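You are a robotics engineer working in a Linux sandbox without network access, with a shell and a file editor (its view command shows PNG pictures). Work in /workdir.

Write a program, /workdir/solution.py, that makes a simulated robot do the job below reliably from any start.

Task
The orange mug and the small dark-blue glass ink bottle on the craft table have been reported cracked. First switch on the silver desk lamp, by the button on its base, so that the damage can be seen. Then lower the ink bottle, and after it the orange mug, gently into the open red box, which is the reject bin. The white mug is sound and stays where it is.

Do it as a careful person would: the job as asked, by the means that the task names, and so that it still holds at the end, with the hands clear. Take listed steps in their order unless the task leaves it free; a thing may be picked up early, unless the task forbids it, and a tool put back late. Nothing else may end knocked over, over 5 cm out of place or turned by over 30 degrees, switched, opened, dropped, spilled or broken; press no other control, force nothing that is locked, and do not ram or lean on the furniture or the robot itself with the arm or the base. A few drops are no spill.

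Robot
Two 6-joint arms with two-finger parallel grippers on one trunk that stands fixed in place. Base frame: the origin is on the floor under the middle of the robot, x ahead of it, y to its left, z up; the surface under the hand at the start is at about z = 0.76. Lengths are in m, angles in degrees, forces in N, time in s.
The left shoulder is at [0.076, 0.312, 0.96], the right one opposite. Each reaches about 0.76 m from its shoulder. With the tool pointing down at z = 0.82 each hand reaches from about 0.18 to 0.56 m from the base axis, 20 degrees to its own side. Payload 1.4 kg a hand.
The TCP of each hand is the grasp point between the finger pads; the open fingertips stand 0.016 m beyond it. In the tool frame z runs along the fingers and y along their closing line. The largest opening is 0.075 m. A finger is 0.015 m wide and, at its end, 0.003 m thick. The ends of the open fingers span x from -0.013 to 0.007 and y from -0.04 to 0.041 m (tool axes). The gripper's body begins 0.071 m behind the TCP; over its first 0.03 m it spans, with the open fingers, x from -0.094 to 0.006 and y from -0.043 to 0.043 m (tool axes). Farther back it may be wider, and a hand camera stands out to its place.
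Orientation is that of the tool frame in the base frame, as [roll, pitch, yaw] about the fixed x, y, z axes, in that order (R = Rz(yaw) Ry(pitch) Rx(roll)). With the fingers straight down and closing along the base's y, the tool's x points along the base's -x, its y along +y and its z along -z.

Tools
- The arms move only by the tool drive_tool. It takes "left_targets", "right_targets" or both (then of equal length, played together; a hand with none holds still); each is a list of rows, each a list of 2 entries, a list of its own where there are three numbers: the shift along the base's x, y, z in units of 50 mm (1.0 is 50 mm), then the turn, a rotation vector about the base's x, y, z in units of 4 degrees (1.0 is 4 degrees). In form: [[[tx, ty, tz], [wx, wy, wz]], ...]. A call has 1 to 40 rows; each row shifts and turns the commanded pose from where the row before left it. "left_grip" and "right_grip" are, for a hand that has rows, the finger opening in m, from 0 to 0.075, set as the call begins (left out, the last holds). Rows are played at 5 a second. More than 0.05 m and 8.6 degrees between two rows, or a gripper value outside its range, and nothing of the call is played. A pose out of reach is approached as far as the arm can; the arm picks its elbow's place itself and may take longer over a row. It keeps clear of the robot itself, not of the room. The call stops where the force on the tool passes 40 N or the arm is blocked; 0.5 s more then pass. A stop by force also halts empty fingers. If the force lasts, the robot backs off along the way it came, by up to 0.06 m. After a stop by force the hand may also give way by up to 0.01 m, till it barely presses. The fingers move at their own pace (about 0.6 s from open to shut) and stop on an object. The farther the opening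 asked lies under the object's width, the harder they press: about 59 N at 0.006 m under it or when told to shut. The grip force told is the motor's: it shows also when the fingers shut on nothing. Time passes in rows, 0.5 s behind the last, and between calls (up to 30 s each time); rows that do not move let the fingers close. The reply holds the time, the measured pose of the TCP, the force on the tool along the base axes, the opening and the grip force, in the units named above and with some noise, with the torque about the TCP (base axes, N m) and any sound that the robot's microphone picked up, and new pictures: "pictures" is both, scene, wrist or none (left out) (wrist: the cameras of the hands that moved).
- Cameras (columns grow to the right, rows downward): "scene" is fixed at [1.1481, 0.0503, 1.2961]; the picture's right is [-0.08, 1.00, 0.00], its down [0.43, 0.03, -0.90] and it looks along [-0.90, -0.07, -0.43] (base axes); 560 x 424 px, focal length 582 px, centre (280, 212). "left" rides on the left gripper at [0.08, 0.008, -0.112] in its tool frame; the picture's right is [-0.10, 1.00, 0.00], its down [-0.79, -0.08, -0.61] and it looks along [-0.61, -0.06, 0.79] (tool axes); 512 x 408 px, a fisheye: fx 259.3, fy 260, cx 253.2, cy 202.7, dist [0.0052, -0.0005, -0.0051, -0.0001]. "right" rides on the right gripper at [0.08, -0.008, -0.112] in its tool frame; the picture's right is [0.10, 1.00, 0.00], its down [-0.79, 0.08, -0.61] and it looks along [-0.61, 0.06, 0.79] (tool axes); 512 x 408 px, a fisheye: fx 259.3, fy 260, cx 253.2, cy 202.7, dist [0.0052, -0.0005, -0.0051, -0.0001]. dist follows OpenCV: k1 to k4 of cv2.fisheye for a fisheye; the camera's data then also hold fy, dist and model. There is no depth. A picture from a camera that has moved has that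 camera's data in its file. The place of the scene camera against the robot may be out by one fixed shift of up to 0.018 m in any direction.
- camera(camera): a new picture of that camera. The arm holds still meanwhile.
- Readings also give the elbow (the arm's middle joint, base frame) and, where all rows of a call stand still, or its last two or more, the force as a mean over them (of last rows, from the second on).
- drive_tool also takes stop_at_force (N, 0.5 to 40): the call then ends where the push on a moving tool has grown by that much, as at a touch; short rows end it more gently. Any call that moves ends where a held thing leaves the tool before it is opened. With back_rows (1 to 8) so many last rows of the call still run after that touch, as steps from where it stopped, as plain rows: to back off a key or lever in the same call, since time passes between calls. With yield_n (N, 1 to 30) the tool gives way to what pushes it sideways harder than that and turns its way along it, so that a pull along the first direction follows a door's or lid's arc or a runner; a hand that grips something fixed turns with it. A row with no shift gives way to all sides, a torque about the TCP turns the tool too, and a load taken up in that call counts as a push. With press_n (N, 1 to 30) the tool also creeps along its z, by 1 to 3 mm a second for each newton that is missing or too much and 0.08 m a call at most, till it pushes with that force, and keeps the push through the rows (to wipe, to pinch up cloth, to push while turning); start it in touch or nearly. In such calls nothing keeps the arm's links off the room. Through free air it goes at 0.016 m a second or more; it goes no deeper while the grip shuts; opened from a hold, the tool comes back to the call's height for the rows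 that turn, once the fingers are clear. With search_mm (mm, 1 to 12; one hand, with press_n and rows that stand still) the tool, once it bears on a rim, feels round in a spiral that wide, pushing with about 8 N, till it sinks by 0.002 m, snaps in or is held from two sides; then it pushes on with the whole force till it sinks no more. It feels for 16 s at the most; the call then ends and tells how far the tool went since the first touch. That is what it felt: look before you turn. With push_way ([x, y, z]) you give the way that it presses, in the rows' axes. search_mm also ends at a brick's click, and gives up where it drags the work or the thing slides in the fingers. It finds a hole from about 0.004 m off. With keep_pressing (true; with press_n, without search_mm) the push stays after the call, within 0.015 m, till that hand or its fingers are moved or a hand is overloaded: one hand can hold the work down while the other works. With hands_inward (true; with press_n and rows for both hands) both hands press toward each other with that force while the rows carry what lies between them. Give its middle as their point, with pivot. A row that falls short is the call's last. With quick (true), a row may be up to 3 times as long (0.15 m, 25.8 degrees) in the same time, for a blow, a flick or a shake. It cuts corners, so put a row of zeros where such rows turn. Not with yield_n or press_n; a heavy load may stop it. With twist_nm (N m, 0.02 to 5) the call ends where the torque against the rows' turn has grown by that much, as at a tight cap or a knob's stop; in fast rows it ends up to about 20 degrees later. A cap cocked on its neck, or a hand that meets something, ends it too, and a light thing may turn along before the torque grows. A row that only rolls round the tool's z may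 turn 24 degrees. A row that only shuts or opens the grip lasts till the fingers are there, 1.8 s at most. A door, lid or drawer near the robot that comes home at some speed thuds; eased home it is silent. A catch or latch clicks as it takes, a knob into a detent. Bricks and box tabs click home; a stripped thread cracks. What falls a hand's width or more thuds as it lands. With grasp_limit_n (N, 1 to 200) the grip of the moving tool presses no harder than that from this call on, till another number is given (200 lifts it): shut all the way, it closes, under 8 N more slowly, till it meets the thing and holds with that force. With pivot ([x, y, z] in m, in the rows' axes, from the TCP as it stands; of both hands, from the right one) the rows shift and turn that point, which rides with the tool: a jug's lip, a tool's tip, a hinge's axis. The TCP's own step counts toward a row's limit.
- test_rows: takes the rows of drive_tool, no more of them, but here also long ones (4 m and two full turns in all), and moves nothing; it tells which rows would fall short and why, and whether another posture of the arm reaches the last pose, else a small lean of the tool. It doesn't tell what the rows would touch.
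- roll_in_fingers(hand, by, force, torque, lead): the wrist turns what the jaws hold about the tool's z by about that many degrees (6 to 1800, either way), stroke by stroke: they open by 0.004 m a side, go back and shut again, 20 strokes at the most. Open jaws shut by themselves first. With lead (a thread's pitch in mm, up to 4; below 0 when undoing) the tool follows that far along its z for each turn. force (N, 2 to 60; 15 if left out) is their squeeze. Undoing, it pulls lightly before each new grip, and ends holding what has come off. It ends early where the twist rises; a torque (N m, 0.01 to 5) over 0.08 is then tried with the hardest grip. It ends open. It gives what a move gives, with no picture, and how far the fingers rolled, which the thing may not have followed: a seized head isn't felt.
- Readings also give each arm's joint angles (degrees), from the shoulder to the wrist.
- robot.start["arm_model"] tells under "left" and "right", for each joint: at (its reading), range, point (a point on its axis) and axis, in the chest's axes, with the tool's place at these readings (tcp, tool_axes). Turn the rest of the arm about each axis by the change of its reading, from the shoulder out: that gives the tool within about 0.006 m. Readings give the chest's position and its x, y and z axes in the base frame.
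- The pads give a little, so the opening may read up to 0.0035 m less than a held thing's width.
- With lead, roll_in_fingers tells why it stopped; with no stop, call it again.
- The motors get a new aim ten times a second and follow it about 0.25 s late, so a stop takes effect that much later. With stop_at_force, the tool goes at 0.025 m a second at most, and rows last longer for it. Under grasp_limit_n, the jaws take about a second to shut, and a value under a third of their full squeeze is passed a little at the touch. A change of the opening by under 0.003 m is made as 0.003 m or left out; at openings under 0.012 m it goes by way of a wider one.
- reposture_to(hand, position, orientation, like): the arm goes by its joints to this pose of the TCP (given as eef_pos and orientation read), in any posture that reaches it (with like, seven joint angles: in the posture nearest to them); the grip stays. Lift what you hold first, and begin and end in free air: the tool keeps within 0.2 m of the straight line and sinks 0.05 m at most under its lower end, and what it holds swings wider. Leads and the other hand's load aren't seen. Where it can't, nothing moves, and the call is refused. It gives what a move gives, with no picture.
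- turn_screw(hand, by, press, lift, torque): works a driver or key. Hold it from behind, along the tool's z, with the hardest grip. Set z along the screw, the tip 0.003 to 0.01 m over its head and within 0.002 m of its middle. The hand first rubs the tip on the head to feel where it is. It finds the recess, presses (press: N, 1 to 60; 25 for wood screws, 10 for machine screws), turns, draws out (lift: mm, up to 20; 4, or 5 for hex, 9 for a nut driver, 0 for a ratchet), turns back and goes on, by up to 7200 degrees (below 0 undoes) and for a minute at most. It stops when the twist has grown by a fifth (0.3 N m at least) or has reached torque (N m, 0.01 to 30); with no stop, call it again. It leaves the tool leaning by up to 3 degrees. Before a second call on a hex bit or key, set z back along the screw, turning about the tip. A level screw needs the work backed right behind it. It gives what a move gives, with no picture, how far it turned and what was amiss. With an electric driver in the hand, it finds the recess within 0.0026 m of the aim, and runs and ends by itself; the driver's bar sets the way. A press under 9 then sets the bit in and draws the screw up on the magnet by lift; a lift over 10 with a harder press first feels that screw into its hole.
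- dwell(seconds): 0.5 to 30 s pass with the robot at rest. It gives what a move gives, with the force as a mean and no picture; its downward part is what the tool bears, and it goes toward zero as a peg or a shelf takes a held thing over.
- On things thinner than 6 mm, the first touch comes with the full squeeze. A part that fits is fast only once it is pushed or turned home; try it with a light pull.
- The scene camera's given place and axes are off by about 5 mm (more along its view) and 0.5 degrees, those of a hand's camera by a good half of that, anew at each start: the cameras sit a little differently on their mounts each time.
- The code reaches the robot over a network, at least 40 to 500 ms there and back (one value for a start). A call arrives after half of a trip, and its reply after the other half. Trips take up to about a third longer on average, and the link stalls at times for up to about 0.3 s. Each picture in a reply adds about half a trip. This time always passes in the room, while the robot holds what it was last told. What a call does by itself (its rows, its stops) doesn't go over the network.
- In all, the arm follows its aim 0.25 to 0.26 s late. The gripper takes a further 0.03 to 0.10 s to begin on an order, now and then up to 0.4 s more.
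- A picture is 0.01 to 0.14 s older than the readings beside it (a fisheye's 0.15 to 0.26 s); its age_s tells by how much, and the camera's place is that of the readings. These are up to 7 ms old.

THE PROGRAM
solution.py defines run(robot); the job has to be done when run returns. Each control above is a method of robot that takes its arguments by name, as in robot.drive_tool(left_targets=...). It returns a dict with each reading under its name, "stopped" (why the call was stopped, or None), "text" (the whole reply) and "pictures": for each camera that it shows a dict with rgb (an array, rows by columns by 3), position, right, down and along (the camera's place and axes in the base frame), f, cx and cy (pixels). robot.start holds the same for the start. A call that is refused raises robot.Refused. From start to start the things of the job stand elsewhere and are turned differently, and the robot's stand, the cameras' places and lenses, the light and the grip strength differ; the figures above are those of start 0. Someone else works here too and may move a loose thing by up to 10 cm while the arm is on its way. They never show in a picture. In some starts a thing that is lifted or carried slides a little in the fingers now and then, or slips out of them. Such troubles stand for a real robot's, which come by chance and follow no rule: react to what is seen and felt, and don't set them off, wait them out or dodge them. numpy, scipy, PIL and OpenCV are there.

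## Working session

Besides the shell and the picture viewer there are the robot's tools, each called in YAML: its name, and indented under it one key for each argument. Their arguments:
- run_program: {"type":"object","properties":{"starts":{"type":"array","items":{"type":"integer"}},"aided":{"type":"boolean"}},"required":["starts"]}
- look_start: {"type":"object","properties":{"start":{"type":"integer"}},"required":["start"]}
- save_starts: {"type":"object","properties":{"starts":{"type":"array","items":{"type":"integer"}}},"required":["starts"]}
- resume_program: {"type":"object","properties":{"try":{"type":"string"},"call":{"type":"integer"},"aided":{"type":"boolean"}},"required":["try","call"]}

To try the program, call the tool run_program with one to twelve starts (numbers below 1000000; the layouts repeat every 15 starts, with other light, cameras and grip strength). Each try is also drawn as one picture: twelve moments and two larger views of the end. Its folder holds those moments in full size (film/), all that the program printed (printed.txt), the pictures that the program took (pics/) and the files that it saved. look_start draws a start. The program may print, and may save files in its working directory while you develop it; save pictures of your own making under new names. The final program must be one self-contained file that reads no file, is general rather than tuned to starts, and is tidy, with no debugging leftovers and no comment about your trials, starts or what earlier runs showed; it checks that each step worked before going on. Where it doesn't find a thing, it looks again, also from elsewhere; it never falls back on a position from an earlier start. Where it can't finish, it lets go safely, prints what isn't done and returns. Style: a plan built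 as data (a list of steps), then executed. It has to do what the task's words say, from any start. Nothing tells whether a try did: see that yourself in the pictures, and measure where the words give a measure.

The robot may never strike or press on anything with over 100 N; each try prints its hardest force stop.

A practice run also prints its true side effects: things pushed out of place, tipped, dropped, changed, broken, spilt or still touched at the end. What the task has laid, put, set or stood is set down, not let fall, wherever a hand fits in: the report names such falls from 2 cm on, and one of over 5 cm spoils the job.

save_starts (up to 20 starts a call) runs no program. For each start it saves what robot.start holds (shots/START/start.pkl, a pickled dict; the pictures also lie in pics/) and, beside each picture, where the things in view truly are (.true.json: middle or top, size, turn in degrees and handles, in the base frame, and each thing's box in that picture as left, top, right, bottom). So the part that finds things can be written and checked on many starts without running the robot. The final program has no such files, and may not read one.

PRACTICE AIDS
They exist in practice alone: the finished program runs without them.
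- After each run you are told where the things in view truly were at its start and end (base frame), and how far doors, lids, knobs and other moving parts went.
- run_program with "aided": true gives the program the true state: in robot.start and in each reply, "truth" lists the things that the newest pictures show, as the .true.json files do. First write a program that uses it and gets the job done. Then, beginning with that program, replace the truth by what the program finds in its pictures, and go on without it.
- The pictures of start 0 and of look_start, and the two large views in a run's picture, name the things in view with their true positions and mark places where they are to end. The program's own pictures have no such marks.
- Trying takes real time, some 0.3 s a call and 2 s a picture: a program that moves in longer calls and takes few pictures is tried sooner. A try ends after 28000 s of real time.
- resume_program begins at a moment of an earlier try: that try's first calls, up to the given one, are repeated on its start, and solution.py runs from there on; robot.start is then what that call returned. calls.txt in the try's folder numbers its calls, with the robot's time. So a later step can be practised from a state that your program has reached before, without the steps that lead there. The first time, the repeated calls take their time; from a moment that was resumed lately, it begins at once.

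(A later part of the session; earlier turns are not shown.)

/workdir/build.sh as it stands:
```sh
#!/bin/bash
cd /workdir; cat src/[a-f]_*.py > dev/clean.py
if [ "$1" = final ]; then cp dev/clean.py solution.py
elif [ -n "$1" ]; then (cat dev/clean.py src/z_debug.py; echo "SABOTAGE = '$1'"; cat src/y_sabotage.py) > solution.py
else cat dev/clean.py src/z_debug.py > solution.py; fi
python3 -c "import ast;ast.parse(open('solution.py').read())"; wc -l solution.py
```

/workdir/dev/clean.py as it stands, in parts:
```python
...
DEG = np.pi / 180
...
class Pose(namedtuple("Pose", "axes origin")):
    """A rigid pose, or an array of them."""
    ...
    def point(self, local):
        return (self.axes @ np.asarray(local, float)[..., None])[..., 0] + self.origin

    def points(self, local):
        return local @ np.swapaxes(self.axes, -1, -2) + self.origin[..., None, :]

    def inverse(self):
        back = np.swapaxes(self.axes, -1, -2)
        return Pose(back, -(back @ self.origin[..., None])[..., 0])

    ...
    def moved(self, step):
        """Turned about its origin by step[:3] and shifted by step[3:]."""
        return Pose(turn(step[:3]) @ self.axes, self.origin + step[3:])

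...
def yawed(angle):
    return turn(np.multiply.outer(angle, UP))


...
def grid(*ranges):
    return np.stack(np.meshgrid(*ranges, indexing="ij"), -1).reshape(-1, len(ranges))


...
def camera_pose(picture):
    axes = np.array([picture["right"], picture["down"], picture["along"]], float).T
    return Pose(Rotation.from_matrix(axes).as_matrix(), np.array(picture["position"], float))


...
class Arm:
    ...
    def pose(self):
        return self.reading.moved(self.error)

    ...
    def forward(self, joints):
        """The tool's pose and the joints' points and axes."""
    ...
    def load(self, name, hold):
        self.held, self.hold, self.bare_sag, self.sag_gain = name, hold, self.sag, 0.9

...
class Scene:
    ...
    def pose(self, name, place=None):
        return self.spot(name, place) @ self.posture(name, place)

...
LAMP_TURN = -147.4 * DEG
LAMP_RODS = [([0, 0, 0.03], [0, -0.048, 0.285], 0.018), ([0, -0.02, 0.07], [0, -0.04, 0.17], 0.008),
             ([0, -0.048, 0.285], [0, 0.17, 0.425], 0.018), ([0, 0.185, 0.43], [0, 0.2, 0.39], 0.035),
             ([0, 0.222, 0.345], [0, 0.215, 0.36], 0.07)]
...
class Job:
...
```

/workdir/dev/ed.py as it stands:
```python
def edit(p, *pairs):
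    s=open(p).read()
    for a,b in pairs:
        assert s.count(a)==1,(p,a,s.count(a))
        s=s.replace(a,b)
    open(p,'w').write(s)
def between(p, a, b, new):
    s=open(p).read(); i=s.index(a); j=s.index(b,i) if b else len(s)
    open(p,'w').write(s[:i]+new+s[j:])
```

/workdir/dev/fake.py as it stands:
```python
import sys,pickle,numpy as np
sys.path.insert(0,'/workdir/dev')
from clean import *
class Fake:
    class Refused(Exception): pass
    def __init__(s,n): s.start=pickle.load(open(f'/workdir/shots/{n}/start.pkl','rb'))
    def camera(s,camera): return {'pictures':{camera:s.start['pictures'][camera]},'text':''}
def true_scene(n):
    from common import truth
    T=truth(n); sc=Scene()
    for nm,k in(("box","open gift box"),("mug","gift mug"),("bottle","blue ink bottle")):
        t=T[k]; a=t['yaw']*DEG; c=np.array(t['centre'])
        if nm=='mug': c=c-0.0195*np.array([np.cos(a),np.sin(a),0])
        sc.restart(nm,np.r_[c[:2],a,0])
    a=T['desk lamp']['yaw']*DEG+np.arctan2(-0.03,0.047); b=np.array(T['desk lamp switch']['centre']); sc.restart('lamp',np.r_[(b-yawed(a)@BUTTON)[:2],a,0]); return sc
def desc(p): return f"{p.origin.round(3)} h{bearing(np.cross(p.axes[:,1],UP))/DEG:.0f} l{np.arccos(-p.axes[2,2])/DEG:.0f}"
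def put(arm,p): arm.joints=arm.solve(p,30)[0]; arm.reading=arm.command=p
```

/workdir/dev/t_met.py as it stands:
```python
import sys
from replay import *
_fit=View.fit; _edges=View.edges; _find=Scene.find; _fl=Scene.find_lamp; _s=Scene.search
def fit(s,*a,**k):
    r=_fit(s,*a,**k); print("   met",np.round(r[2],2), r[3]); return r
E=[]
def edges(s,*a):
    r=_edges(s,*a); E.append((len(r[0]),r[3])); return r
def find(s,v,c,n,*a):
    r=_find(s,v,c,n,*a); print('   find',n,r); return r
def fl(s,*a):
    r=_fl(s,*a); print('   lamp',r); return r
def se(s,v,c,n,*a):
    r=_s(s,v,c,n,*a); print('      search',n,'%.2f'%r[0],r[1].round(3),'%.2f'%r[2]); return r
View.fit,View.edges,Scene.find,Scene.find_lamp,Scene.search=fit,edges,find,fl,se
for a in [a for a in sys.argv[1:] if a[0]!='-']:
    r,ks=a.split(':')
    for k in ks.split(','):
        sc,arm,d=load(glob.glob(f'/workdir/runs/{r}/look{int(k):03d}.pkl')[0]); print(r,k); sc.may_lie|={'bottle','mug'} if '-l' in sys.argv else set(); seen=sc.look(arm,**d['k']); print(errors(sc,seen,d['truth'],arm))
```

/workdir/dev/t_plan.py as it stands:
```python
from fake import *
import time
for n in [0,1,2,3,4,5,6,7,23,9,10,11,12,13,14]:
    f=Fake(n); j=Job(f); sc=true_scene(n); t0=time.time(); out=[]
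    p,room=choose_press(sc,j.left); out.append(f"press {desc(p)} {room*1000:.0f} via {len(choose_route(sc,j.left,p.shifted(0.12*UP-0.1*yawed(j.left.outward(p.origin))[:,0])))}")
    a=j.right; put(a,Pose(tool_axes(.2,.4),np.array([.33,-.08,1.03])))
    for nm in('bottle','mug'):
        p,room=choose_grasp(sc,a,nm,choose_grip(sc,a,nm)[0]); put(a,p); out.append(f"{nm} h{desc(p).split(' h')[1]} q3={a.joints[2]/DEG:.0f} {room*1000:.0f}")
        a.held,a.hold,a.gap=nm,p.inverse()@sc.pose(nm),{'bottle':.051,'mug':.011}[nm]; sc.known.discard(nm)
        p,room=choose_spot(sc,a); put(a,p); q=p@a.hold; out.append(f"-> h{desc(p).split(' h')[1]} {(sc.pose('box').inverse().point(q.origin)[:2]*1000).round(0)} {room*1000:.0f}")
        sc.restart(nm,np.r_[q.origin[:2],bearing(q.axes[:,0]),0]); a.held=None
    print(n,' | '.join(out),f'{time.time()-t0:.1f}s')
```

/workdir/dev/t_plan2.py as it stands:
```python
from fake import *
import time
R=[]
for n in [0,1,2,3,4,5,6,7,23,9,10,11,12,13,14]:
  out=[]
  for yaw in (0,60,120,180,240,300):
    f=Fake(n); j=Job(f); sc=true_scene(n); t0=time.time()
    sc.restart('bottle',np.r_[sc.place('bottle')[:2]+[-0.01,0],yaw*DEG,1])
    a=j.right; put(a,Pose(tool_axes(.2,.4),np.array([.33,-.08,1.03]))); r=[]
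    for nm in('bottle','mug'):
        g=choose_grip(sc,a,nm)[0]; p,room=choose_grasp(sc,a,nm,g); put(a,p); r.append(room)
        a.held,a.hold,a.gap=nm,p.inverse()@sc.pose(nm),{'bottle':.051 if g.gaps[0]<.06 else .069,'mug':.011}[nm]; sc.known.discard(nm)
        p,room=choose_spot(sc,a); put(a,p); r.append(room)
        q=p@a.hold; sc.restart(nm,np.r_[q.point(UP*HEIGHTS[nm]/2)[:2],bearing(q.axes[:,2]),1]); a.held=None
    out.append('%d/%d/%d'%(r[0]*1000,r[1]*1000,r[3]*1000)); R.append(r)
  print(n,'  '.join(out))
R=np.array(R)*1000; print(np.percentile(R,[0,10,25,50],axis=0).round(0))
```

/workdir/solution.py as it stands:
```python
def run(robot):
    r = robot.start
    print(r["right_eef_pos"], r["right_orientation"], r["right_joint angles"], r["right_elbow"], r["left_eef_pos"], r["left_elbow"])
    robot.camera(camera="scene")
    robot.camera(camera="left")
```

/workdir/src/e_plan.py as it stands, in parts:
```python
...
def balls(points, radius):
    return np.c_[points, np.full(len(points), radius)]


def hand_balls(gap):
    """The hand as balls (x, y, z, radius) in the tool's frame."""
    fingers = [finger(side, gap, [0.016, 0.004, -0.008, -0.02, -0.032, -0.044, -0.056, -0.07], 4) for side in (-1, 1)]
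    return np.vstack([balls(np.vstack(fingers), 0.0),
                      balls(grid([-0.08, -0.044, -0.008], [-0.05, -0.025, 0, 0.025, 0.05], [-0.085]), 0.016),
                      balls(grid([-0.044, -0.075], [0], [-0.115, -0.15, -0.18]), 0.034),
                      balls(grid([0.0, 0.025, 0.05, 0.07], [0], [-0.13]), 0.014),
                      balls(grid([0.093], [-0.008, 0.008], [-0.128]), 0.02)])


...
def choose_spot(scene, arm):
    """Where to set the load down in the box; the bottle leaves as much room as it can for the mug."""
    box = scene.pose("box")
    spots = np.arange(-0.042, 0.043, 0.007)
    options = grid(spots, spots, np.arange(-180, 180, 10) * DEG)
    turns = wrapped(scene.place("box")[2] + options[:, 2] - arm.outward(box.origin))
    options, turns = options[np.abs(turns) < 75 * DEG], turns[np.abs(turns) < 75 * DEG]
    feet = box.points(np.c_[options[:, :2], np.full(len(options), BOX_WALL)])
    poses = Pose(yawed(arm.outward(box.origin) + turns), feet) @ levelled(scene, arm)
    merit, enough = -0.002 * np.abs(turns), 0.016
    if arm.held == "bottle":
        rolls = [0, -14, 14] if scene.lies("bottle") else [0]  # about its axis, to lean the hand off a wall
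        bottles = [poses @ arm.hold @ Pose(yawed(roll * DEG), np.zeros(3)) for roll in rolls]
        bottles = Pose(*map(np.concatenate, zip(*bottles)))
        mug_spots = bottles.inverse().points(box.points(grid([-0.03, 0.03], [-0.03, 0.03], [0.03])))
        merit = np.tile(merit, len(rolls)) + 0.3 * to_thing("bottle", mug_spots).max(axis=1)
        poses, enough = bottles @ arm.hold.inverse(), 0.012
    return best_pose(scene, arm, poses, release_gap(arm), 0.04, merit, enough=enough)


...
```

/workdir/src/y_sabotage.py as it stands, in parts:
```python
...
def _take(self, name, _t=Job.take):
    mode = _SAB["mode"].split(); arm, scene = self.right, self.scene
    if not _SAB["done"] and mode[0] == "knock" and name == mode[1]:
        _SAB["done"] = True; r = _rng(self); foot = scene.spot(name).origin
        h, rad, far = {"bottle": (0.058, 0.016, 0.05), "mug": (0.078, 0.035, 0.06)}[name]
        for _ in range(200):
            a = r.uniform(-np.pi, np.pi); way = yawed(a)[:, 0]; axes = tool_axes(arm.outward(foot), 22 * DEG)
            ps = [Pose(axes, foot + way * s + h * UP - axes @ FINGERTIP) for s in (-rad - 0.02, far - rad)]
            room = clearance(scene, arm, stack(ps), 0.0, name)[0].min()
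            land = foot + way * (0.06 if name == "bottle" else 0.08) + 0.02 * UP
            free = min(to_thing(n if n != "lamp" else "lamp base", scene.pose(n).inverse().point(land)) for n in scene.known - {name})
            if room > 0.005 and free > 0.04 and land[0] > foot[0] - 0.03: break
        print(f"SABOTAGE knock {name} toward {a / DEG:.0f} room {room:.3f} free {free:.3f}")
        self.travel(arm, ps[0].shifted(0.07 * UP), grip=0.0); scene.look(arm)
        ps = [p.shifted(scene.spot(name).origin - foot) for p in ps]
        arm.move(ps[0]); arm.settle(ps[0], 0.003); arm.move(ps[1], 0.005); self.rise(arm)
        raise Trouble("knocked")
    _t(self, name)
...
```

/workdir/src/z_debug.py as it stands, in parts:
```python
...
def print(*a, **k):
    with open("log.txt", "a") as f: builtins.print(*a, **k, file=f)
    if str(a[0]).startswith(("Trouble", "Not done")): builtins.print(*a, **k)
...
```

View /workdir/dev/g.png

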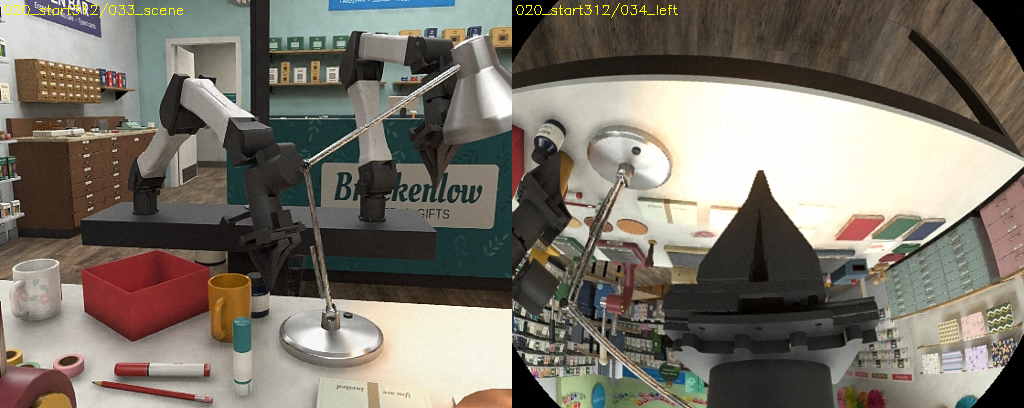

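```bash
cd /workdir/dev; cat > t_wrist.py <<'E'
from fake import *
import json,cv2
run='/workdir/runs/020_start312/pics/033_scene'
c=json.load(open(run+'.json')); im=cv2.imread(run+'.png'); S=3; im=cv2.resize(im,None,fx=S,fy=S,interpolation=cv2.INTER_CUBIC)
print(c.keys())
cam=camera_pose(c).inverse()
def pr(p):
    q=cam.point(p); return np.array([c['cx'],c['cy']])+c['f']*q[:2]/q[2], c['f']/q[2]
def ball(p,r,col):
    u,s=pr(p); cv2.circle(im,tuple(((u+.5)*S).astype(int)),max(1,int(r*s*S)),col,1)
f=Fake(12); j=Job(f); a=j.right; sc=true_scene(12)
q=np.array([45.9,56.9,55.5,47.0,91.3,3.4])*DEG
tool,pts,ax=a.forward(q); err=np.r_[np.array([1.6,-1.8,1.8])*DEG,0.005,0.010,0.012]
true=tool.moved(err)
print('pivots in tool',(tool.inverse().points(pts)).round(3),(ax@tool.axes).round(2))
for b in hand_balls(0.0): ball(true.point(b[:3]),b[3],(0,255,0))
for share in (0,.2,.4,.6): ball(pts[3]+share*(pts[2]-pts[3]),0.042,(255,255,0))
L=sc.pose('lamp')@Pose(yawed(LAMP_TURN),np.zeros(3))
for s,e,r in LAMP_RODS:
    for t in np.linspace(0,1,6): ball(L.point(np.array(s)*(1-t)+np.array(e)*t),r,(0,0,255))
print('knee in tool', true.inverse().point(L.point([0,-0.048,0.285])).round(3))
cv2.imwrite('g.png',im[100:1100,450:1550])
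E
python3 t_wrist.py
```

```text
dict_keys(['position', 'right', 'down', 'along', 'f', 'cx', 'cy', 'age_s'])
pivots in tool [[ 0.466 -0.033 -0.275]
 [ 0.433 -0.031 -0.306]
 [ 0.175 -0.018 -0.363]
 [-0.044 -0.002 -0.24 ]
 [-0.083  0.002 -0.166]
 [-0.044 -0.    -0.131]] [[-0.35 -0.   -0.94]
 [ 0.06  1.   -0.02]
 [ 0.06  1.   -0.02]
 [ 0.06  1.   -0.02]
 [ 1.   -0.06 -0.  ]
 [-0.    0.    1.  ]]
knee in tool [-0.159 -0.004 -0.158]
```

View /workdir/dev/g.png

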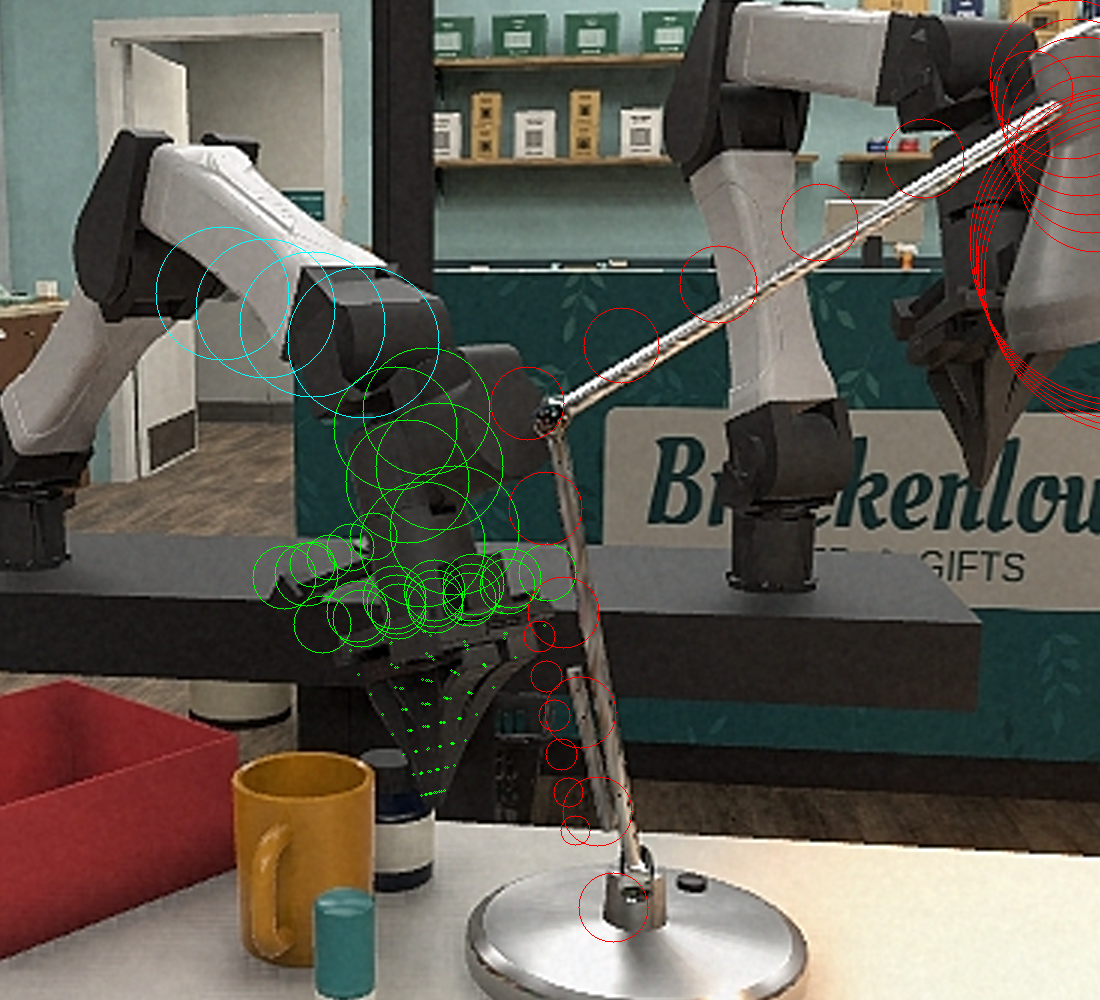

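```bash
cd /workdir; python3 - <<'E'
import sys; sys.path.insert(0,'dev')
from ed import *
edit('src/e_plan.py',('''                      balls(grid([-0.044, -0.075], [0], [-0.115, -0.15, -0.18]), 0.034),
''','''                      balls(grid([-0.044], [0], [-0.115, -0.15, -0.18]), 0.034),
                      balls(grid([-0.08, -0.112], [0], [-0.166]), 0.035),
'''))
E
./build.sh; cd dev; OMP_NUM_THREADS=1 python3 t_plan.py | cut -c1-210
```

```text
1481 solution.py
0 press [0.448 0.232 0.8  ] h-41 l40 21 via 1 | bottle h-4 l14 q3=56 20 | -> h-7 l14 [ 42. -14.] 13 | mug h34 l36 q3=55 17 | -> h-47 l36 [-28.  14.] 15 1.0s
1 press [0.397 0.181 0.8  ] h-37 l40 22 via 1 | bottle h46 l22 q3=102 22 | -> h-4 l22 [-42. -14.] 9 | mug h40 l20 q3=50 18 | -> h-4 l20 [28. 14.] 16 1.0s
2 press [0.347 0.132 0.8  ] h-39 l40 22 via 2 | bottle h16 l14 q3=112 20 | -> h37 l14 [ 14. -42.] 13 | mug h34 l20 q3=85 18 | -> h7 l20 [-28.  28.] 17 1.7s
3 press [0.398 0.232 0.8  ] h-41 l40 21 via 2 | bottle h52 l22 q3=90 26 | -> h-7 l22 [42. 14.] 9 | mug h34 l20 q3=62 29 | -> h23 l20 [-28. -14.] 15 1.6s
4 press [0.448 0.232 0.8  ] h-41 l40 21 via 1 | bottle h46 l22 q3=77 22 | -> h43 l22 [42. 14.] 9 | mug h30 l36 q3=49 14 | -> h33 l36 [-28. -14.] 16 0.9s
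5 press [0.347 0.132 0.8  ] h-39 l40 22 via 2 | bottle h96 l14 q3=110 20 | -> h93 l14 [ 14. -42.] 13 | mug h34 l20 q3=85 18 | -> h23 l20 [-28.  28.] 16 1.6s
6 press [0.447 0.131 0.8  ] h-33 l40 20 via 1 | bottle h34 l18 q3=95 20 | -> h22 l18 [14. 42.] 12 | mug h29 l24 q3=54 18 | -> h-8 l24 [  0. -28.] 11 0.9s
7 press [0.497 0.181 0.8  ] h-37 l40 22 via 1 | bottle h34 l18 q3=67 20 | -> h55 l18 [ 42. -14.] 12 | mug h24 l40 q3=51 13 | -> h15 l40 [-28. -35.] 11 0.9s
23 press [0.397 0.233 0.8  ] h-41 l40 22 via 1 | bottle h82 l14 q3=75 21 | -> h27 l14 [ 42. -14.] 13 | mug h40 l28 q3=52 17 | -> h-3 l28 [-28. -28.] 12 1.0s
9 press [0.397 0.181 0.8  ] h-37 l40 22 via 2 | bottle h46 l22 q3=102 21 | -> h-21 l22 [42. 14.] 9 | mug h40 l20 q3=50 18 | -> h-21 l20 [-28. -14.] 16 1.5s
10 press [0.398 0.232 0.8  ] h-41 l40 21 via 1 | bottle h32 l18 q3=83 21 | -> h80 l18 [-14. -42.] 12 | mug h40 l28 q3=52 17 | -> h-30 l28 [28. 28.] 14 1.0s
11 press [0.397 0.132 0.8  ] h-39 l40 22 via 1 | bottle h0 l14 q3=100 20 | -> h15 l14 [14. 42.] 13 | mug h19 l20 q3=83 19 | -> h-5 l20 [ 35. -35.] 11 0.9s
12 press [0.448 0.232 0.8  ] h-41 l40 21 via 1 | bottle h6 l30 q3=83 21 | -> h45 l30 [ 35. -14.] 14 | mug h44 l24 q3=56 20 | -> h-5 l24 [-28.  28.] 15 0.9s
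13 press [0.397 0.181 0.8  ] h-37 l40 22 via 2 | bottle h-4 l10 q3=84 11 | -> h-19 l10 [-14. -42.] 14 | mug h34 l20 q3=72 18 | -> h51 l20 [35. 14.] 11 1.4s
14 press [0.397 0.132 0.8  ] h-39 l40 22 via 1 | bottle h90 l14 q3=99 20 | -> h22 l14 [14. 42.] 13 | mug h34 l20 q3=67 18 | -> h-8 l20 [ 35. -28.] 11 0.9s
```

```bash
cd /workdir; sed -i 's/+ 0.3 \* to_thing("bottle", mug_spots)/+ 0.25 * to_thing("bottle", mug_spots)/' src/e_plan.py; ./build.sh; cd dev; (OMP_NUM_THREADS=1 python3 t_plan.py | sed -E 's/press [^|]*\|//; s/q3=[0-9]+//g' | cut -c1-120) & (OMP_NUM_THREADS=1 python3 t_plan2.py | tail -4 > /tmp/p2); wait; cat /tmp/p2
```

```text
1481 solution.py
0  bottle h-4 l14  20 | -> h-7 l14 [ 42. -14.] 13 | mug h34 l36  17 | -> h-47 l36 [-28.  14.] 15 0.9s
1  bottle h46 l22  22 | -> h-4 l22 [35. -7.] 13 | mug h40 l20  18 | -> h-34 l20 [-35. -35.] 11 0.8s
2  bottle h16 l14  20 | -> h37 l14 [ 14. -42.] 13 | mug h34 l20  18 | -> h7 l20 [-28.  28.] 17 1.5s
3  bottle h52 l22  26 | -> h-7 l22 [35.  7.] 15 | mug h34 l20  29 | -> h23 l20 [-35. -14.] 11 1.5s
4  bottle h46 l22  22 | -> h43 l22 [35.  7.] 15 | mug h30 l36  14 | -> h23 l36 [-35.  -7.] 11 0.9s
5  bottle h96 l14  20 | -> h93 l14 [ 14. -42.] 13 | mug h34 l20  18 | -> h23 l20 [-28.  28.] 16 1.6s
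6  bottle h34 l18  20 | -> h22 l18 [14. 42.] 12 | mug h29 l24  18 | -> h-8 l24 [  0. -28.] 11 0.9s
7  bottle h34 l18  20 | -> h55 l18 [ 42. -14.] 12 | mug h24 l40  13 | -> h15 l40 [-28. -35.] 11 0.9s
23  bottle h82 l14  21 | -> h27 l14 [ 42. -14.] 13 | mug h40 l28  17 | -> h-3 l28 [-28. -28.] 12 0.9s
9  bottle h46 l22  21 | -> h-21 l22 [-35.   7.] 13 | mug h40 l20  18 | -> h-51 l20 [35. 35.] 11 1.5s
10  bottle h32 l18  21 | -> h80 l18 [-14. -42.] 12 | mug h40 l28  17 | -> h-30 l28 [28. 28.] 14 0.9s
11  bottle h0 l14  20 | -> h15 l14 [14. 42.] 13 | mug h19 l20  19 | -> h-5 l20 [ 35. -35.] 11 0.9s
12  bottle h6 l30  21 | -> h35 l30 [ 28. -21.] 12 | mug h44 l24  20 | -> h-5 l24 [-28.  28.] 14 0.9s
13  bottle h-4 l10  11 | -> h-19 l10 [-14. -42.] 14 | mug h34 l20  18 | -> h51 l20 [35. 14.] 11 1.5s
14  bottle h90 l14  20 | -> h22 l14 [14. 42.] 13 | mug h34 l20  18 | -> h-8 l20 [ 35. -28.] 11 0.9s
[[-1. 10. 13.  4.]
 [ 7. 11. 14.  7.]
 [17. 12. 17. 10.]
 [22. 12. 18. 11.]]
```

```bash
cd /workdir; sed -i 's/arm.move(ps\[1\], 0.005)/arm.move(ps[1], 0.024)/; s/"bottle": (0.058, 0.016, 0.05)/"bottle": (0.06, 0.016, 0.045)/' src/y_sabotage.py; ./build.sh "knock bottle"
```

```text
1534 solution.py
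```

run_program:
  starts: [309,311,313,314,315,316]
  aided: true

```text
start 309: the program ran to its end; ended at 154 s after 92 calls; force stops 0; side effects: none; picture: runs/021_start309/film.png
truly, at the start (base frame, m): desk lamp switch middle [0.403, 0.177, 0.782], slid to -0.0 (shut 0.0, open 0.002); blue ink bottle middle [0.37, 0.01, 0.794], turned -90.0 degrees; open gift box middle [0.423, -0.184, 0.8], turned -21.0 degrees; gift mug middle [0.509, 0.03, 0.805], turned 0.0 degrees; lid middle [0.37, 0.01, 0.823], turned -90.0 degrees; desk lamp middle [0.45, 0.249, 0.988], turned 180.0 degrees; transfer mug middle [0.449, -0.39, 0.805], turned 0.0 degrees; marker pen middle [0.59, -0.09, 0.769], turned -82.0 degrees; glue stick middle [0.61, 0.03, 0.808], turned -90.0 degrees
truly, at the end (base frame, m): desk lamp switch middle [0.403, 0.177, 0.782], slid to -0.0 (shut 0.0, open 0.002); blue ink bottle middle [0.377, -0.186, 0.798], turned -145.0 degrees; open gift box middle [0.423, -0.184, 0.8], turned -21.0 degrees; gift mug middle [0.459, -0.184, 0.809], turned -70.0 degrees; lid middle [0.377, -0.186, 0.827], turned -145.0 degrees; desk lamp middle [0.45, 0.249, 0.988], turned 180.0 degrees; transfer mug middle [0.449, -0.39, 0.805], turned 0.0 degrees; invitation box middle [0.65, 0.37, 0.766], turned -91.0 degrees; pulp coaster middle [0.62, 0.55, 0.761], turned -90.0 degrees
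truly, parts that move: desk lamp switch slides from 0 (shut) to 2 (open) mm: -0 at the start, -0 to 2 on the way, -0 at the end
Trouble (lower the ink bottle into the red box): knocked

start 311: the program ran to its end; ended at 144 s after 88 calls; force stops 0; side effects: none; picture: runs/021_start311/film.png
truly, at the start (base frame, m): desk lamp switch middle [0.403, 0.127, 0.782], slid to -0.0 (shut 0.0, open 0.002); blue ink bottle middle [0.37, -0.04, 0.794], turned -90.0 degrees; open gift box middle [0.438, -0.261, 0.8], turned 105.0 degrees; gift mug middle [0.489, -0.059, 0.805], turned -27.0 degrees; desk lamp middle [0.45, 0.199, 0.988], turned 180.0 degrees; lid middle [0.37, -0.04, 0.823], turned -90.0 degrees; transfer mug middle [0.449, -0.44, 0.805], turned 0.0 degrees; invitation box middle [0.635, 0.15, 0.766], turned -93.0 degrees; invitation box middle [0.65, 0.32, 0.766], turned -91.0 degrees; roll of washi tape middle [0.6, -0.28, 0.767], turned -90.0 degrees; marker pen middle [0.59, -0.14, 0.769], turned -82.0 degrees; glue stick middle [0.61, -0.02, 0.808], turned -90.0 degrees; roll of washi tape middle [0.6, -0.38, 0.767], turned -90.0 degrees; roll of washi tape middle [0.63, -0.33, 0.767], turned -90.0 degrees; pulp coaster middle [0.62, 0.5, 0.761], turned -90.0 degrees; pencil middle [0.635, -0.14, 0.764], turned -95.0 degrees
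truly, at the end (base frame, m): desk lamp switch middle [0.403, 0.127, 0.782], slid to -0.0 (shut 0.0, open 0.002); blue ink bottle middle [0.395, -0.259, 0.798], turned -61.0 degrees; open gift box middle [0.438, -0.261, 0.8], turned 105.0 degrees; gift mug middle [0.473, -0.234, 0.809], turned -40.0 degrees; lid middle [0.395, -0.259, 0.827], turned -61.0 degrees; desk lamp middle [0.45, 0.199, 0.988], turned 180.0 degrees; transfer mug middle [0.449, -0.44, 0.805], turned 0.0 degrees; pulp coaster middle [0.62, 0.5, 0.761], turned -90.0 degrees
truly, parts that move: desk lamp switch slides from 0 (shut) to 2 (open) mm: -0 at the start, -0 to 1.2 on the way, -0 at the end
Trouble (lower the ink bottle into the red box): knocked

start 313: the program ran to its end; ended at 161 s after 92 calls; force stops 0; side effects: none; picture: runs/021_start313/film.png
truly, at the start (base frame, m): desk lamp switch middle [0.403, 0.177, 0.782], slid to -0.0 (shut 0.0, open 0.002); blue ink bottle middle [0.37, 0.01, 0.794], turned -90.0 degrees; open gift box middle [0.411, -0.164, 0.8], turned -109.0 degrees; gift mug middle [0.484, 0.004, 0.805], turned 8.0 degrees; lid middle [0.37, 0.01, 0.823], turned -90.0 degrees; desk lamp middle [0.45, 0.249, 0.988], turned 180.0 degrees; transfer mug middle [0.449, -0.39, 0.805], turned 0.0 degrees; marker pen middle [0.59, -0.09, 0.769], turned -82.0 degrees; roll of washi tape middle [0.6, -0.23, 0.767], turned -90.0 degrees; roll of washi tape middle [0.6, -0.33, 0.767], turned -90.0 degrees; glue stick middle [0.61, 0.03, 0.808], turned -90.0 degrees; roll of washi tape middle [0.63, -0.28, 0.767], turned -90.0 degrees; pencil middle [0.635, -0.09, 0.764], turned -95.0 degrees
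truly, at the end (base frame, m): desk lamp switch middle [0.403, 0.177, 0.782], slid to -0.0 (shut 0.0, open 0.002); blue ink bottle middle [0.445, -0.184, 0.798], turned -87.0 degrees; open gift box middle [0.411, -0.164, 0.8], turned -109.0 degrees; gift mug middle [0.414, -0.128, 0.809], turned 7.0 degrees; desk lamp middle [0.45, 0.249, 0.988], turned 180.0 degrees; lid middle [0.445, -0.184, 0.827], turned -87.0 degrees; transfer mug middle [0.449, -0.39, 0.805], turned 0.0 degrees; invitation box middle [0.65, 0.37, 0.766], turned -91.0 degrees
truly, parts that move: desk lamp switch slides from 0 (shut) to 2 (open) mm: -0 at the start, -0 to 1.1 on the way, -0 at the end
Trouble (lower the ink bottle into the red box): knocked
Trouble (lower the ink bottle into the red box): the bottle is not where it was

start 314: the program ran to its end; ended at 175 s after 98 calls; force stops 0; side effects: none; picture: runs/021_start314/film.png
truly, at the start (base frame, m): desk lamp switch middle [0.403, 0.127, 0.782], slid to -0.0 (shut 0.0, open 0.002); blue ink bottle middle [0.37, -0.04, 0.794], turned -90.0 degrees; open gift box middle [0.368, -0.194, 0.8], turned 112.0 degrees; gift mug middle [0.509, -0.02, 0.805], turned 0.0 degrees; desk lamp middle [0.45, 0.199, 0.988], turned 180.0 degrees; lid middle [0.37, -0.04, 0.823], turned -90.0 degrees; transfer mug middle [0.449, -0.44, 0.805], turned 0.0 degrees; invitation box middle [0.635, 0.15, 0.766], turned -93.0 degrees; invitation box middle [0.65, 0.32, 0.766], turned -91.0 degrees; marker pen middle [0.59, -0.14, 0.769], turned -82.0 degrees; roll of washi tape middle [0.6, -0.28, 0.767], turned -90.0 degrees; glue stick middle [0.61, -0.02, 0.808], turned -90.0 degrees; roll of washi tape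 middle [0.6, -0.38, 0.767], turned -90.0 degrees; roll of washi tape middle [0.63, -0.33, 0.767], turned -90.0 degrees; pencil middle [0.635, -0.14, 0.764], turned -95.0 degrees; pulp coaster middle [0.62, 0.5, 0.761], turned -90.0 degrees
truly, at the end (base frame, m): desk lamp switch middle [0.403, 0.127, 0.782], slid to -0.0 (shut 0.0, open 0.002); blue ink bottle middle [0.399, -0.173, 0.798], turned -108.0 degrees; open gift box middle [0.368, -0.194, 0.8], turned 112.0 degrees; gift mug middle [0.349, -0.193, 0.809], turned -20.0 degrees; lid middle [0.399, -0.173, 0.827], turned -108.0 degrees; desk lamp middle [0.45, 0.199, 0.988], turned 180.0 degrees; transfer mug middle [0.449, -0.44, 0.805], turned 0.0 degrees; pulp coaster middle [0.62, 0.5, 0.761], turned -90.0 degrees
truly, parts that move: desk lamp switch slides from 0 (shut) to 2 (open) mm: -0 at the start, -0 to 1.6 on the way, -0 at the end
Trouble (lower the ink bottle into the red box): knocked

start 315: the program ran to its end; ended at 202 s after 99 calls; force stops 0; side effects: none; picture: runs/021_start315/film.png
truly, at the start (base frame, m): desk lamp switch middle [0.453, 0.227, 0.782], slid to -0.0 (shut 0.0, open 0.002); blue ink bottle middle [0.42, 0.06, 0.794], turned -90.0 degrees; open gift box middle [0.466, -0.138, 0.8], turned 173.0 degrees; gift mug middle [0.523, 0.052, 0.805], turned -167.0 degrees; transfer mug middle [0.499, -0.34, 0.805], turned 0.0 degrees; roll of washi tape middle [0.65, -0.28, 0.767], turned -90.0 degrees; roll of washi tape middle [0.65, -0.18, 0.767], turned -90.0 degrees; roll of washi tape middle [0.68, -0.23, 0.767], turned -90.0 degrees; memo pad middle [0.69, -0.4, 0.764], turned -91.0 degrees; desk lamp middle [0.5, 0.299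, 0.988], turned -180.0 degrees; lid middle [0.42, 0.06, 0.823], turned -90.0 degrees; marker pen middle [0.64, -0.04, 0.769], turned -82.0 degrees; memo pad middle [0.7, -0.51, 0.764], turned -94.0 degrees; pencil middle [0.685, -0.04, 0.764], turned -95.0 degrees
truly, at the end (base frame, m): desk lamp switch middle [0.453, 0.227, 0.782], slid to -0.0 (shut 0.0, open 0.002); blue ink bottle middle [0.426, -0.149, 0.798], turned -112.0 degrees; open gift box middle [0.466, -0.138, 0.8], turned 173.0 degrees; gift mug middle [0.481, -0.108, 0.809], turned 165.0 degrees; lid middle [0.426, -0.149, 0.827], turned -112.0 degrees; desk lamp middle [0.5, 0.299, 0.988], turned -180.0 degrees; transfer mug middle [0.499, -0.34, 0.805], turned 0.0 degrees
truly, parts that move: desk lamp switch slides from 0 (shut) to 2 (open) mm: -0 at the start, -0 to 1.2 on the way, -0 at the end
Trouble (lower the ink bottle into the red box): knocked
Trouble (lower the ink bottle into the red box): the bottle is not where it was
Trouble (lower the ink bottle into the red box): the bottle is another way up than it seemed

start 316: the program ran to its end; ended at 144 s after 89 calls; force stops 0; side effects: none; picture: runs/021_start316/film.png
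truly, at the start (base frame, m): desk lamp switch middle [0.403, 0.177, 0.782], slid to -0.0 (shut 0.0, open 0.002); blue ink bottle middle [0.37, 0.01, 0.794], turned -90.0 degrees; open gift box middle [0.432, -0.226, 0.8], turned 176.0 degrees; gift mug middle [0.509, 0.03, 0.805], turned 0.0 degrees; desk lamp middle [0.45, 0.249, 0.988], turned 180.0 degrees; lid middle [0.37, 0.01, 0.823], turned -90.0 degrees; transfer mug middle [0.449, -0.39, 0.805], turned 0.0 degrees; marker pen middle [0.59, -0.09, 0.769], turned -82.0 degrees; roll of washi tape middle [0.6, -0.23, 0.767], turned -90.0 degrees; invitation box middle [0.635, 0.2, 0.766], turned -93.0 degrees; glue stick middle [0.61, 0.03, 0.808], turned -90.0 degrees; roll of washi tape middle [0.6, -0.33, 0.767], turned -90.0 degrees; pencil middle [0.635, -0.09, 0.764], turned -95.0 degrees; roll of washi tape middle [0.63, -0.28, 0.767], turned -90.0 degrees
truly, at the end (base frame, m): desk lamp switch middle [0.403, 0.177, 0.782], slid to -0.0 (shut 0.0, open 0.002); blue ink bottle middle [0.393, -0.211, 0.798], turned -133.0 degrees; open gift box middle [0.432, -0.226, 0.8], turned 176.0 degrees; gift mug middle [0.476, -0.211, 0.809], turned -58.0 degrees; lid middle [0.393, -0.211, 0.827], turned -133.0 degrees; desk lamp middle [0.45, 0.249, 0.988], turned 180.0 degrees; transfer mug middle [0.449, -0.39, 0.805], turned 0.0 degrees; invitation box middle [0.65, 0.37, 0.766], turned -91.0 degrees
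truly, parts that move: desk lamp switch slides from 0 (shut) to 2 (open) mm: -0 at the start, -0 to 1.1 on the way, -0 at the end
Trouble (lower the ink bottle into the red box): knocked
```

```bash
cd /workdir; for s in 313 315; do sed -n '/SABOT/,$p' runs/021_start$s/log.txt | sed -E 's/sag \[[^]]*\]//; s/err \[[^]]*\] \[[^]]*\]//; s/F \[[^]]*\]//' | cut -c1-170 | grep -E "LOOK|Troub|plan" | head -22; done; grep -c leant runs/021_*/log.txt
```

```text
#26   LOOK r  bottle(4,1,-0) box(4,-0,1) mug(5,1,0) 0.2s
Trouble (lower the ink bottle into the red box): knocked
#31   LOOK r  bottle(10,-27,0) box(2,-2,-0) TRULYMOVED bottle [-7. 27.] 27deg 0.2s
      plan [0.368 0.01  0.793] heading -4 lean 10 room 14 0.0s
      plan [0.367 0.012 0.791] heading -14 lean 26 room 21 0.0s
      plan [0.368 0.01  0.793] heading -4 lean 10 room 14 0.0s
#33   LOOK r  box(0,-3,-1) mug(4,-3,0) 0.6s
Trouble (lower the ink bottle into the red box): the bottle is not where it was
#35   LOOK r  bottle(10,-26,-0) box(-1,-5,-1) 0.2s
      plan [0.367 0.011 0.793] heading -4 lean 14 room 15 0.0s
      plan [0.366 0.01  0.791] heading 6 lean 26 room 20 0.0s
      plan [0.367 0.011 0.793] heading -4 lean 14 room 15 0.0s
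#37   LOOK r  bottle(5,-14,-0) box(6,-7,0) mug(5,-11,0) 0.5s
      plan [0.361 0.023 0.792] heading 6 lean 22 room 22 0.0s
#40   LOOK r  bottle(4,-11,0) box(7,-10,1) mug(6,-9,0) 0.4s
      plan [0.36  0.025 0.792] heading 6 lean 22 room 21 0.0s
#43   LOOK r  bottle(4,-11,-0) box(6,-10,1) 0.4s
#46   LOOK r  HELD bottle [  0. -11.   2.] tilt 2/2.0 in tool [ 4.  0. 28.] box(6,-10,1) 0.2s
      plan [ 0.446 -0.176  0.792] heading -18 lean 22 room 15 0.3s
#48   LOOK r  HELD bottle [ 3. -8.  4.] tilt 2/2.0 in tool [ 4. -0. 29.] box(7,-11,1) mug(6,-9,0) 0.2s
      plan [ 0.442 -0.19   0.792] heading -18 lean 22 room 15 0.3s
#50   LOOK r  HELD bottle [ 5. -7.  4.] tilt 0/2.0 in tool [ 4. -0. 29.] box(7,-11,1) mug(6,-9,4) 0.2s
#25   LOOK r  bottle(6,-4,-0) box(6,-4,0) mug(5,-4,-1) 0.2s
Trouble (lower the ink bottle into the red box): knocked
#30   LOOK r  bottle(-7,30,0) box(9,1,2) TRULYMOVED bottle [ 13. -33.] 34deg 0.2s
      plan [0.419 0.058 0.792] heading -4 lean 22 room 27 0.0s
      plan [0.419 0.056 0.791] heading 6 lean 26 room 20 0.0s
      plan [0.419 0.058 0.792] heading -4 lean 22 room 27 0.0s
#32   LOOK r  box(11,2,2) mug(4,4,-1) 0.3s
Trouble (lower the ink bottle into the red box): the bottle is not where it was
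#35   LOOK r  bottle(-6,30,0) box(12,6,3) 0.3s
      plan [0.421 0.056 0.792] heading 6 lean 18 room 20 0.0s
      plan [0.42  0.056 0.791] heading 6 lean 26 room 22 0.0s
      plan [0.421 0.056 0.792] heading 6 lean 18 room 20 0.0s
#37   LOOK r  bottle(73,27,-0)LIES[ 506.   54. -169.] box(12,5,3) mug(62,46,119) 0.3s
Trouble (lower the ink bottle into the red box): the bottle is another way up than it seemed
#40   LOOK r  bottle(7,8,-0) box(10,5,2) 0.3s
      plan [0.436 0.03  0.793] heading 50 lean 14 room 20 0.0s
      plan [0.436 0.031 0.793] heading 40 lean 14 room 21 0.0s
      plan [0.436 0.03  0.793] heading 50 lean 14 room 20 0.0s
#42   LOOK r  bottle(7,6,0) box(10,5,2) 0.3s
      plan [0.436 0.029 0.793] heading 50 lean 14 room 21 0.0s
#44   LOOK r  bottle(8,6,-0) box(9,5,1) 0.4s
      plan [0.437 0.028 0.793] heading 50 lean 14 room 21 0.0s
runs/021_start309/log.txt:0
runs/021_start311/log.txt:0
runs/021_start313/log.txt:0
runs/021_start314/log.txt:0
runs/021_start315/log.txt:0
runs/021_start316/log.txt:0
```

```bash
cd /workdir/dev; OMP_NUM_THREADS=1 python3 t_met.py 021_start313:31,33 021_start315:30,32,37 | cut -c1-150; python3 replay.py 021_start313:31,33 021_start315:30,32,37,40 >/dev/null
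```

```text
021_start313 31
      search box 0.94 [ 0.419 -0.171 -0.32   0.   ] 0.99
   find box (np.float32(0.9436194), array([ 0.41880438, -0.17060631, -0.31952205,  0.        ]))
      search mug 0.76 [ 0.462 -0.005  0.14   0.   ] 0.39
      search mug 0.75 [ 0.463 -0.007  0.14   0.   ] 0.37
   find mug (0.0, None)
      search bottle 0.72 [ 0.368  0.031 -0.002  0.   ] 1.00
      search bottle 0.73 [ 0.368  0.032 -0.002  0.   ] 1.00
      search bottle 0.72 [ 0.422  0.037 -0.264  1.   ] 0.70
   met [1.] [41]
   met [1.] [41]
   met [0.5] [38]
   find bottle (np.float32(0.7167139), array([ 0.36836342,  0.0309847 , -0.00194736,  0.        ]))
   met [0.41 0.44] [157  45]
{'bottle': (10, -27, 0), 'box': (2, -2, 0)}
021_start313 33
      search box 0.86 [ 0.423 -0.149 -0.333  0.   ] 0.80
   find box (np.float32(0.8561637), array([ 0.42300902, -0.14933417, -0.33269751,  0.        ]))
      search mug 0.83 [0.452 0.002 0.126 0.   ] 0.89
   find mug (np.float32(0.82766527), array([0.45206069, 0.00234143, 0.12563202, 0.        ]))
      search bottle 0.71 [ 0.372  0.034 -0.006  0.   ] 0.97
      search bottle 0.71 [ 0.371  0.034 -0.006  0.   ] 0.98
      search bottle 0.74 [ 0.392  0.046 -2.362  1.   ] 0.97
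      search bottle 0.71 [ 0.371  0.034 -0.006  0.   ] 0.98
      search bottle 0.73 [ 0.393  0.046 -2.362  1.   ] 0.97
      search bottle 0.71 [ 0.371  0.035 -0.006  0.   ] 0.98
      search bottle 0.62 [ 0.28   0.033 -2.886  1.   ] 0.67
   met [0.4] [84]
   met [0.51] [82]
   met [0.4] [84]
   met [0.35] [80]
   met [0.46] [84]
   met [0.3] [82]
   met [0.22] [90]
   find bottle (np.float32(0.7133044), array([ 0.37141919,  0.03415037, -0.00581557,  0.        ]))
   met [0.59 0.55 0.15] [192 102  82]
   met [0.95 1.  ] [167 101]
{'box': (0, -3, -1), 'mug': (4, -3, 0)}
021_start315 30
      search box 0.92 [ 0.47  -0.146 -0.118  0.   ] 0.99
   find box (np.float32(0.92097497), array([ 0.47023804, -0.14588967, -0.11762631,  0.        ]))
      search mug 0.01 [4.830e-01 2.000e-03 3.351e+00 0.000e+00] 0.14
   find mug (0.0, None)
      search bottle 0.79 [0.436 0.015 0.008 0.   ] 0.94
      search bottle 0.79 [0.436 0.015 0.008 0.   ] 0.95
      search bottle 0.83 [0.492 0.027 0.008 1.   ] 0.71
   met [0.9] [31]
   met [0.93] [30]
   met [0.6] [20]
   find bottle (np.float32(0.7886855), array([0.43601065, 0.01460625, 0.00768331, 0.        ]))
   met [0.48 0.59] [132  32]
{'bottle': (-7, 30, 0), 'box': (9, 1, 2)}
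021_start315 32
      search box 0.92 [ 0.464 -0.153 -0.094  0.   ] 0.94
   find box (np.float32(0.9169163), array([ 0.46394871, -0.15297911, -0.09375943,  0.        ]))
      search mug 0.79 [0.616 0.079 3.372 0.   ] 0.94
   find mug (np.float32(0.7878571), array([0.61591415, 0.07853742, 3.37179299, 0.        ]))
      search bottle 0.57 [0.455 0.029 0.032 0.   ] 1.00
      search bottle 0.57 [0.467 0.025 0.032 0.   ] 1.00
      search bottle 0.74 [0.502 0.021 2.912 1.   ] 1.00
   met [0.2] [88]
   met [0.54] [71]
   find bottle (np.float32(0.73855925), array([0.50185962, 0.02129645, 2.9120248 , 1.        ]))
   met [0.97 0.53 0.29] [155  68  89]
   met [0.96 0.89] [155  64]
{'box': (11, 2, 2), 'mug': (4, 4, -1)}
021_start315 37
      search box 0.94 [ 0.472 -0.147 -0.074  0.   ] 0.96
   find box (np.float32(0.9367923), array([ 0.47222738, -0.14667802, -0.07396011,  0.        ]))
      search mug 0.79 [0.613 0.096 3.365 0.   ] 1.00
   find mug (np.float32(0.7862646), array([0.6126028 , 0.09595443, 3.36548135, 0.        ]))
      search bottle 0.59 [0.465 0.039 0.052 0.   ] 1.00
      search bottle 0.59 [0.465 0.039 0.052 0.   ] 1.00
      search bottle 0.74 [ 0.501  0.046 -2.828  1.   ] 1.00
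   met [0.37] [87]
   met [0.54] [71]
   find bottle (np.float32(0.737931), array([ 0.50061037,  0.04641081, -2.82814558,  1.        ]))
   met [0.59 0.47 0.53] [167  72  74]
{'bottle': (73, 27, 0, 'LIES', -169), 'box': (12, 5, 3), 'mug': (62, 46, 119)}
```

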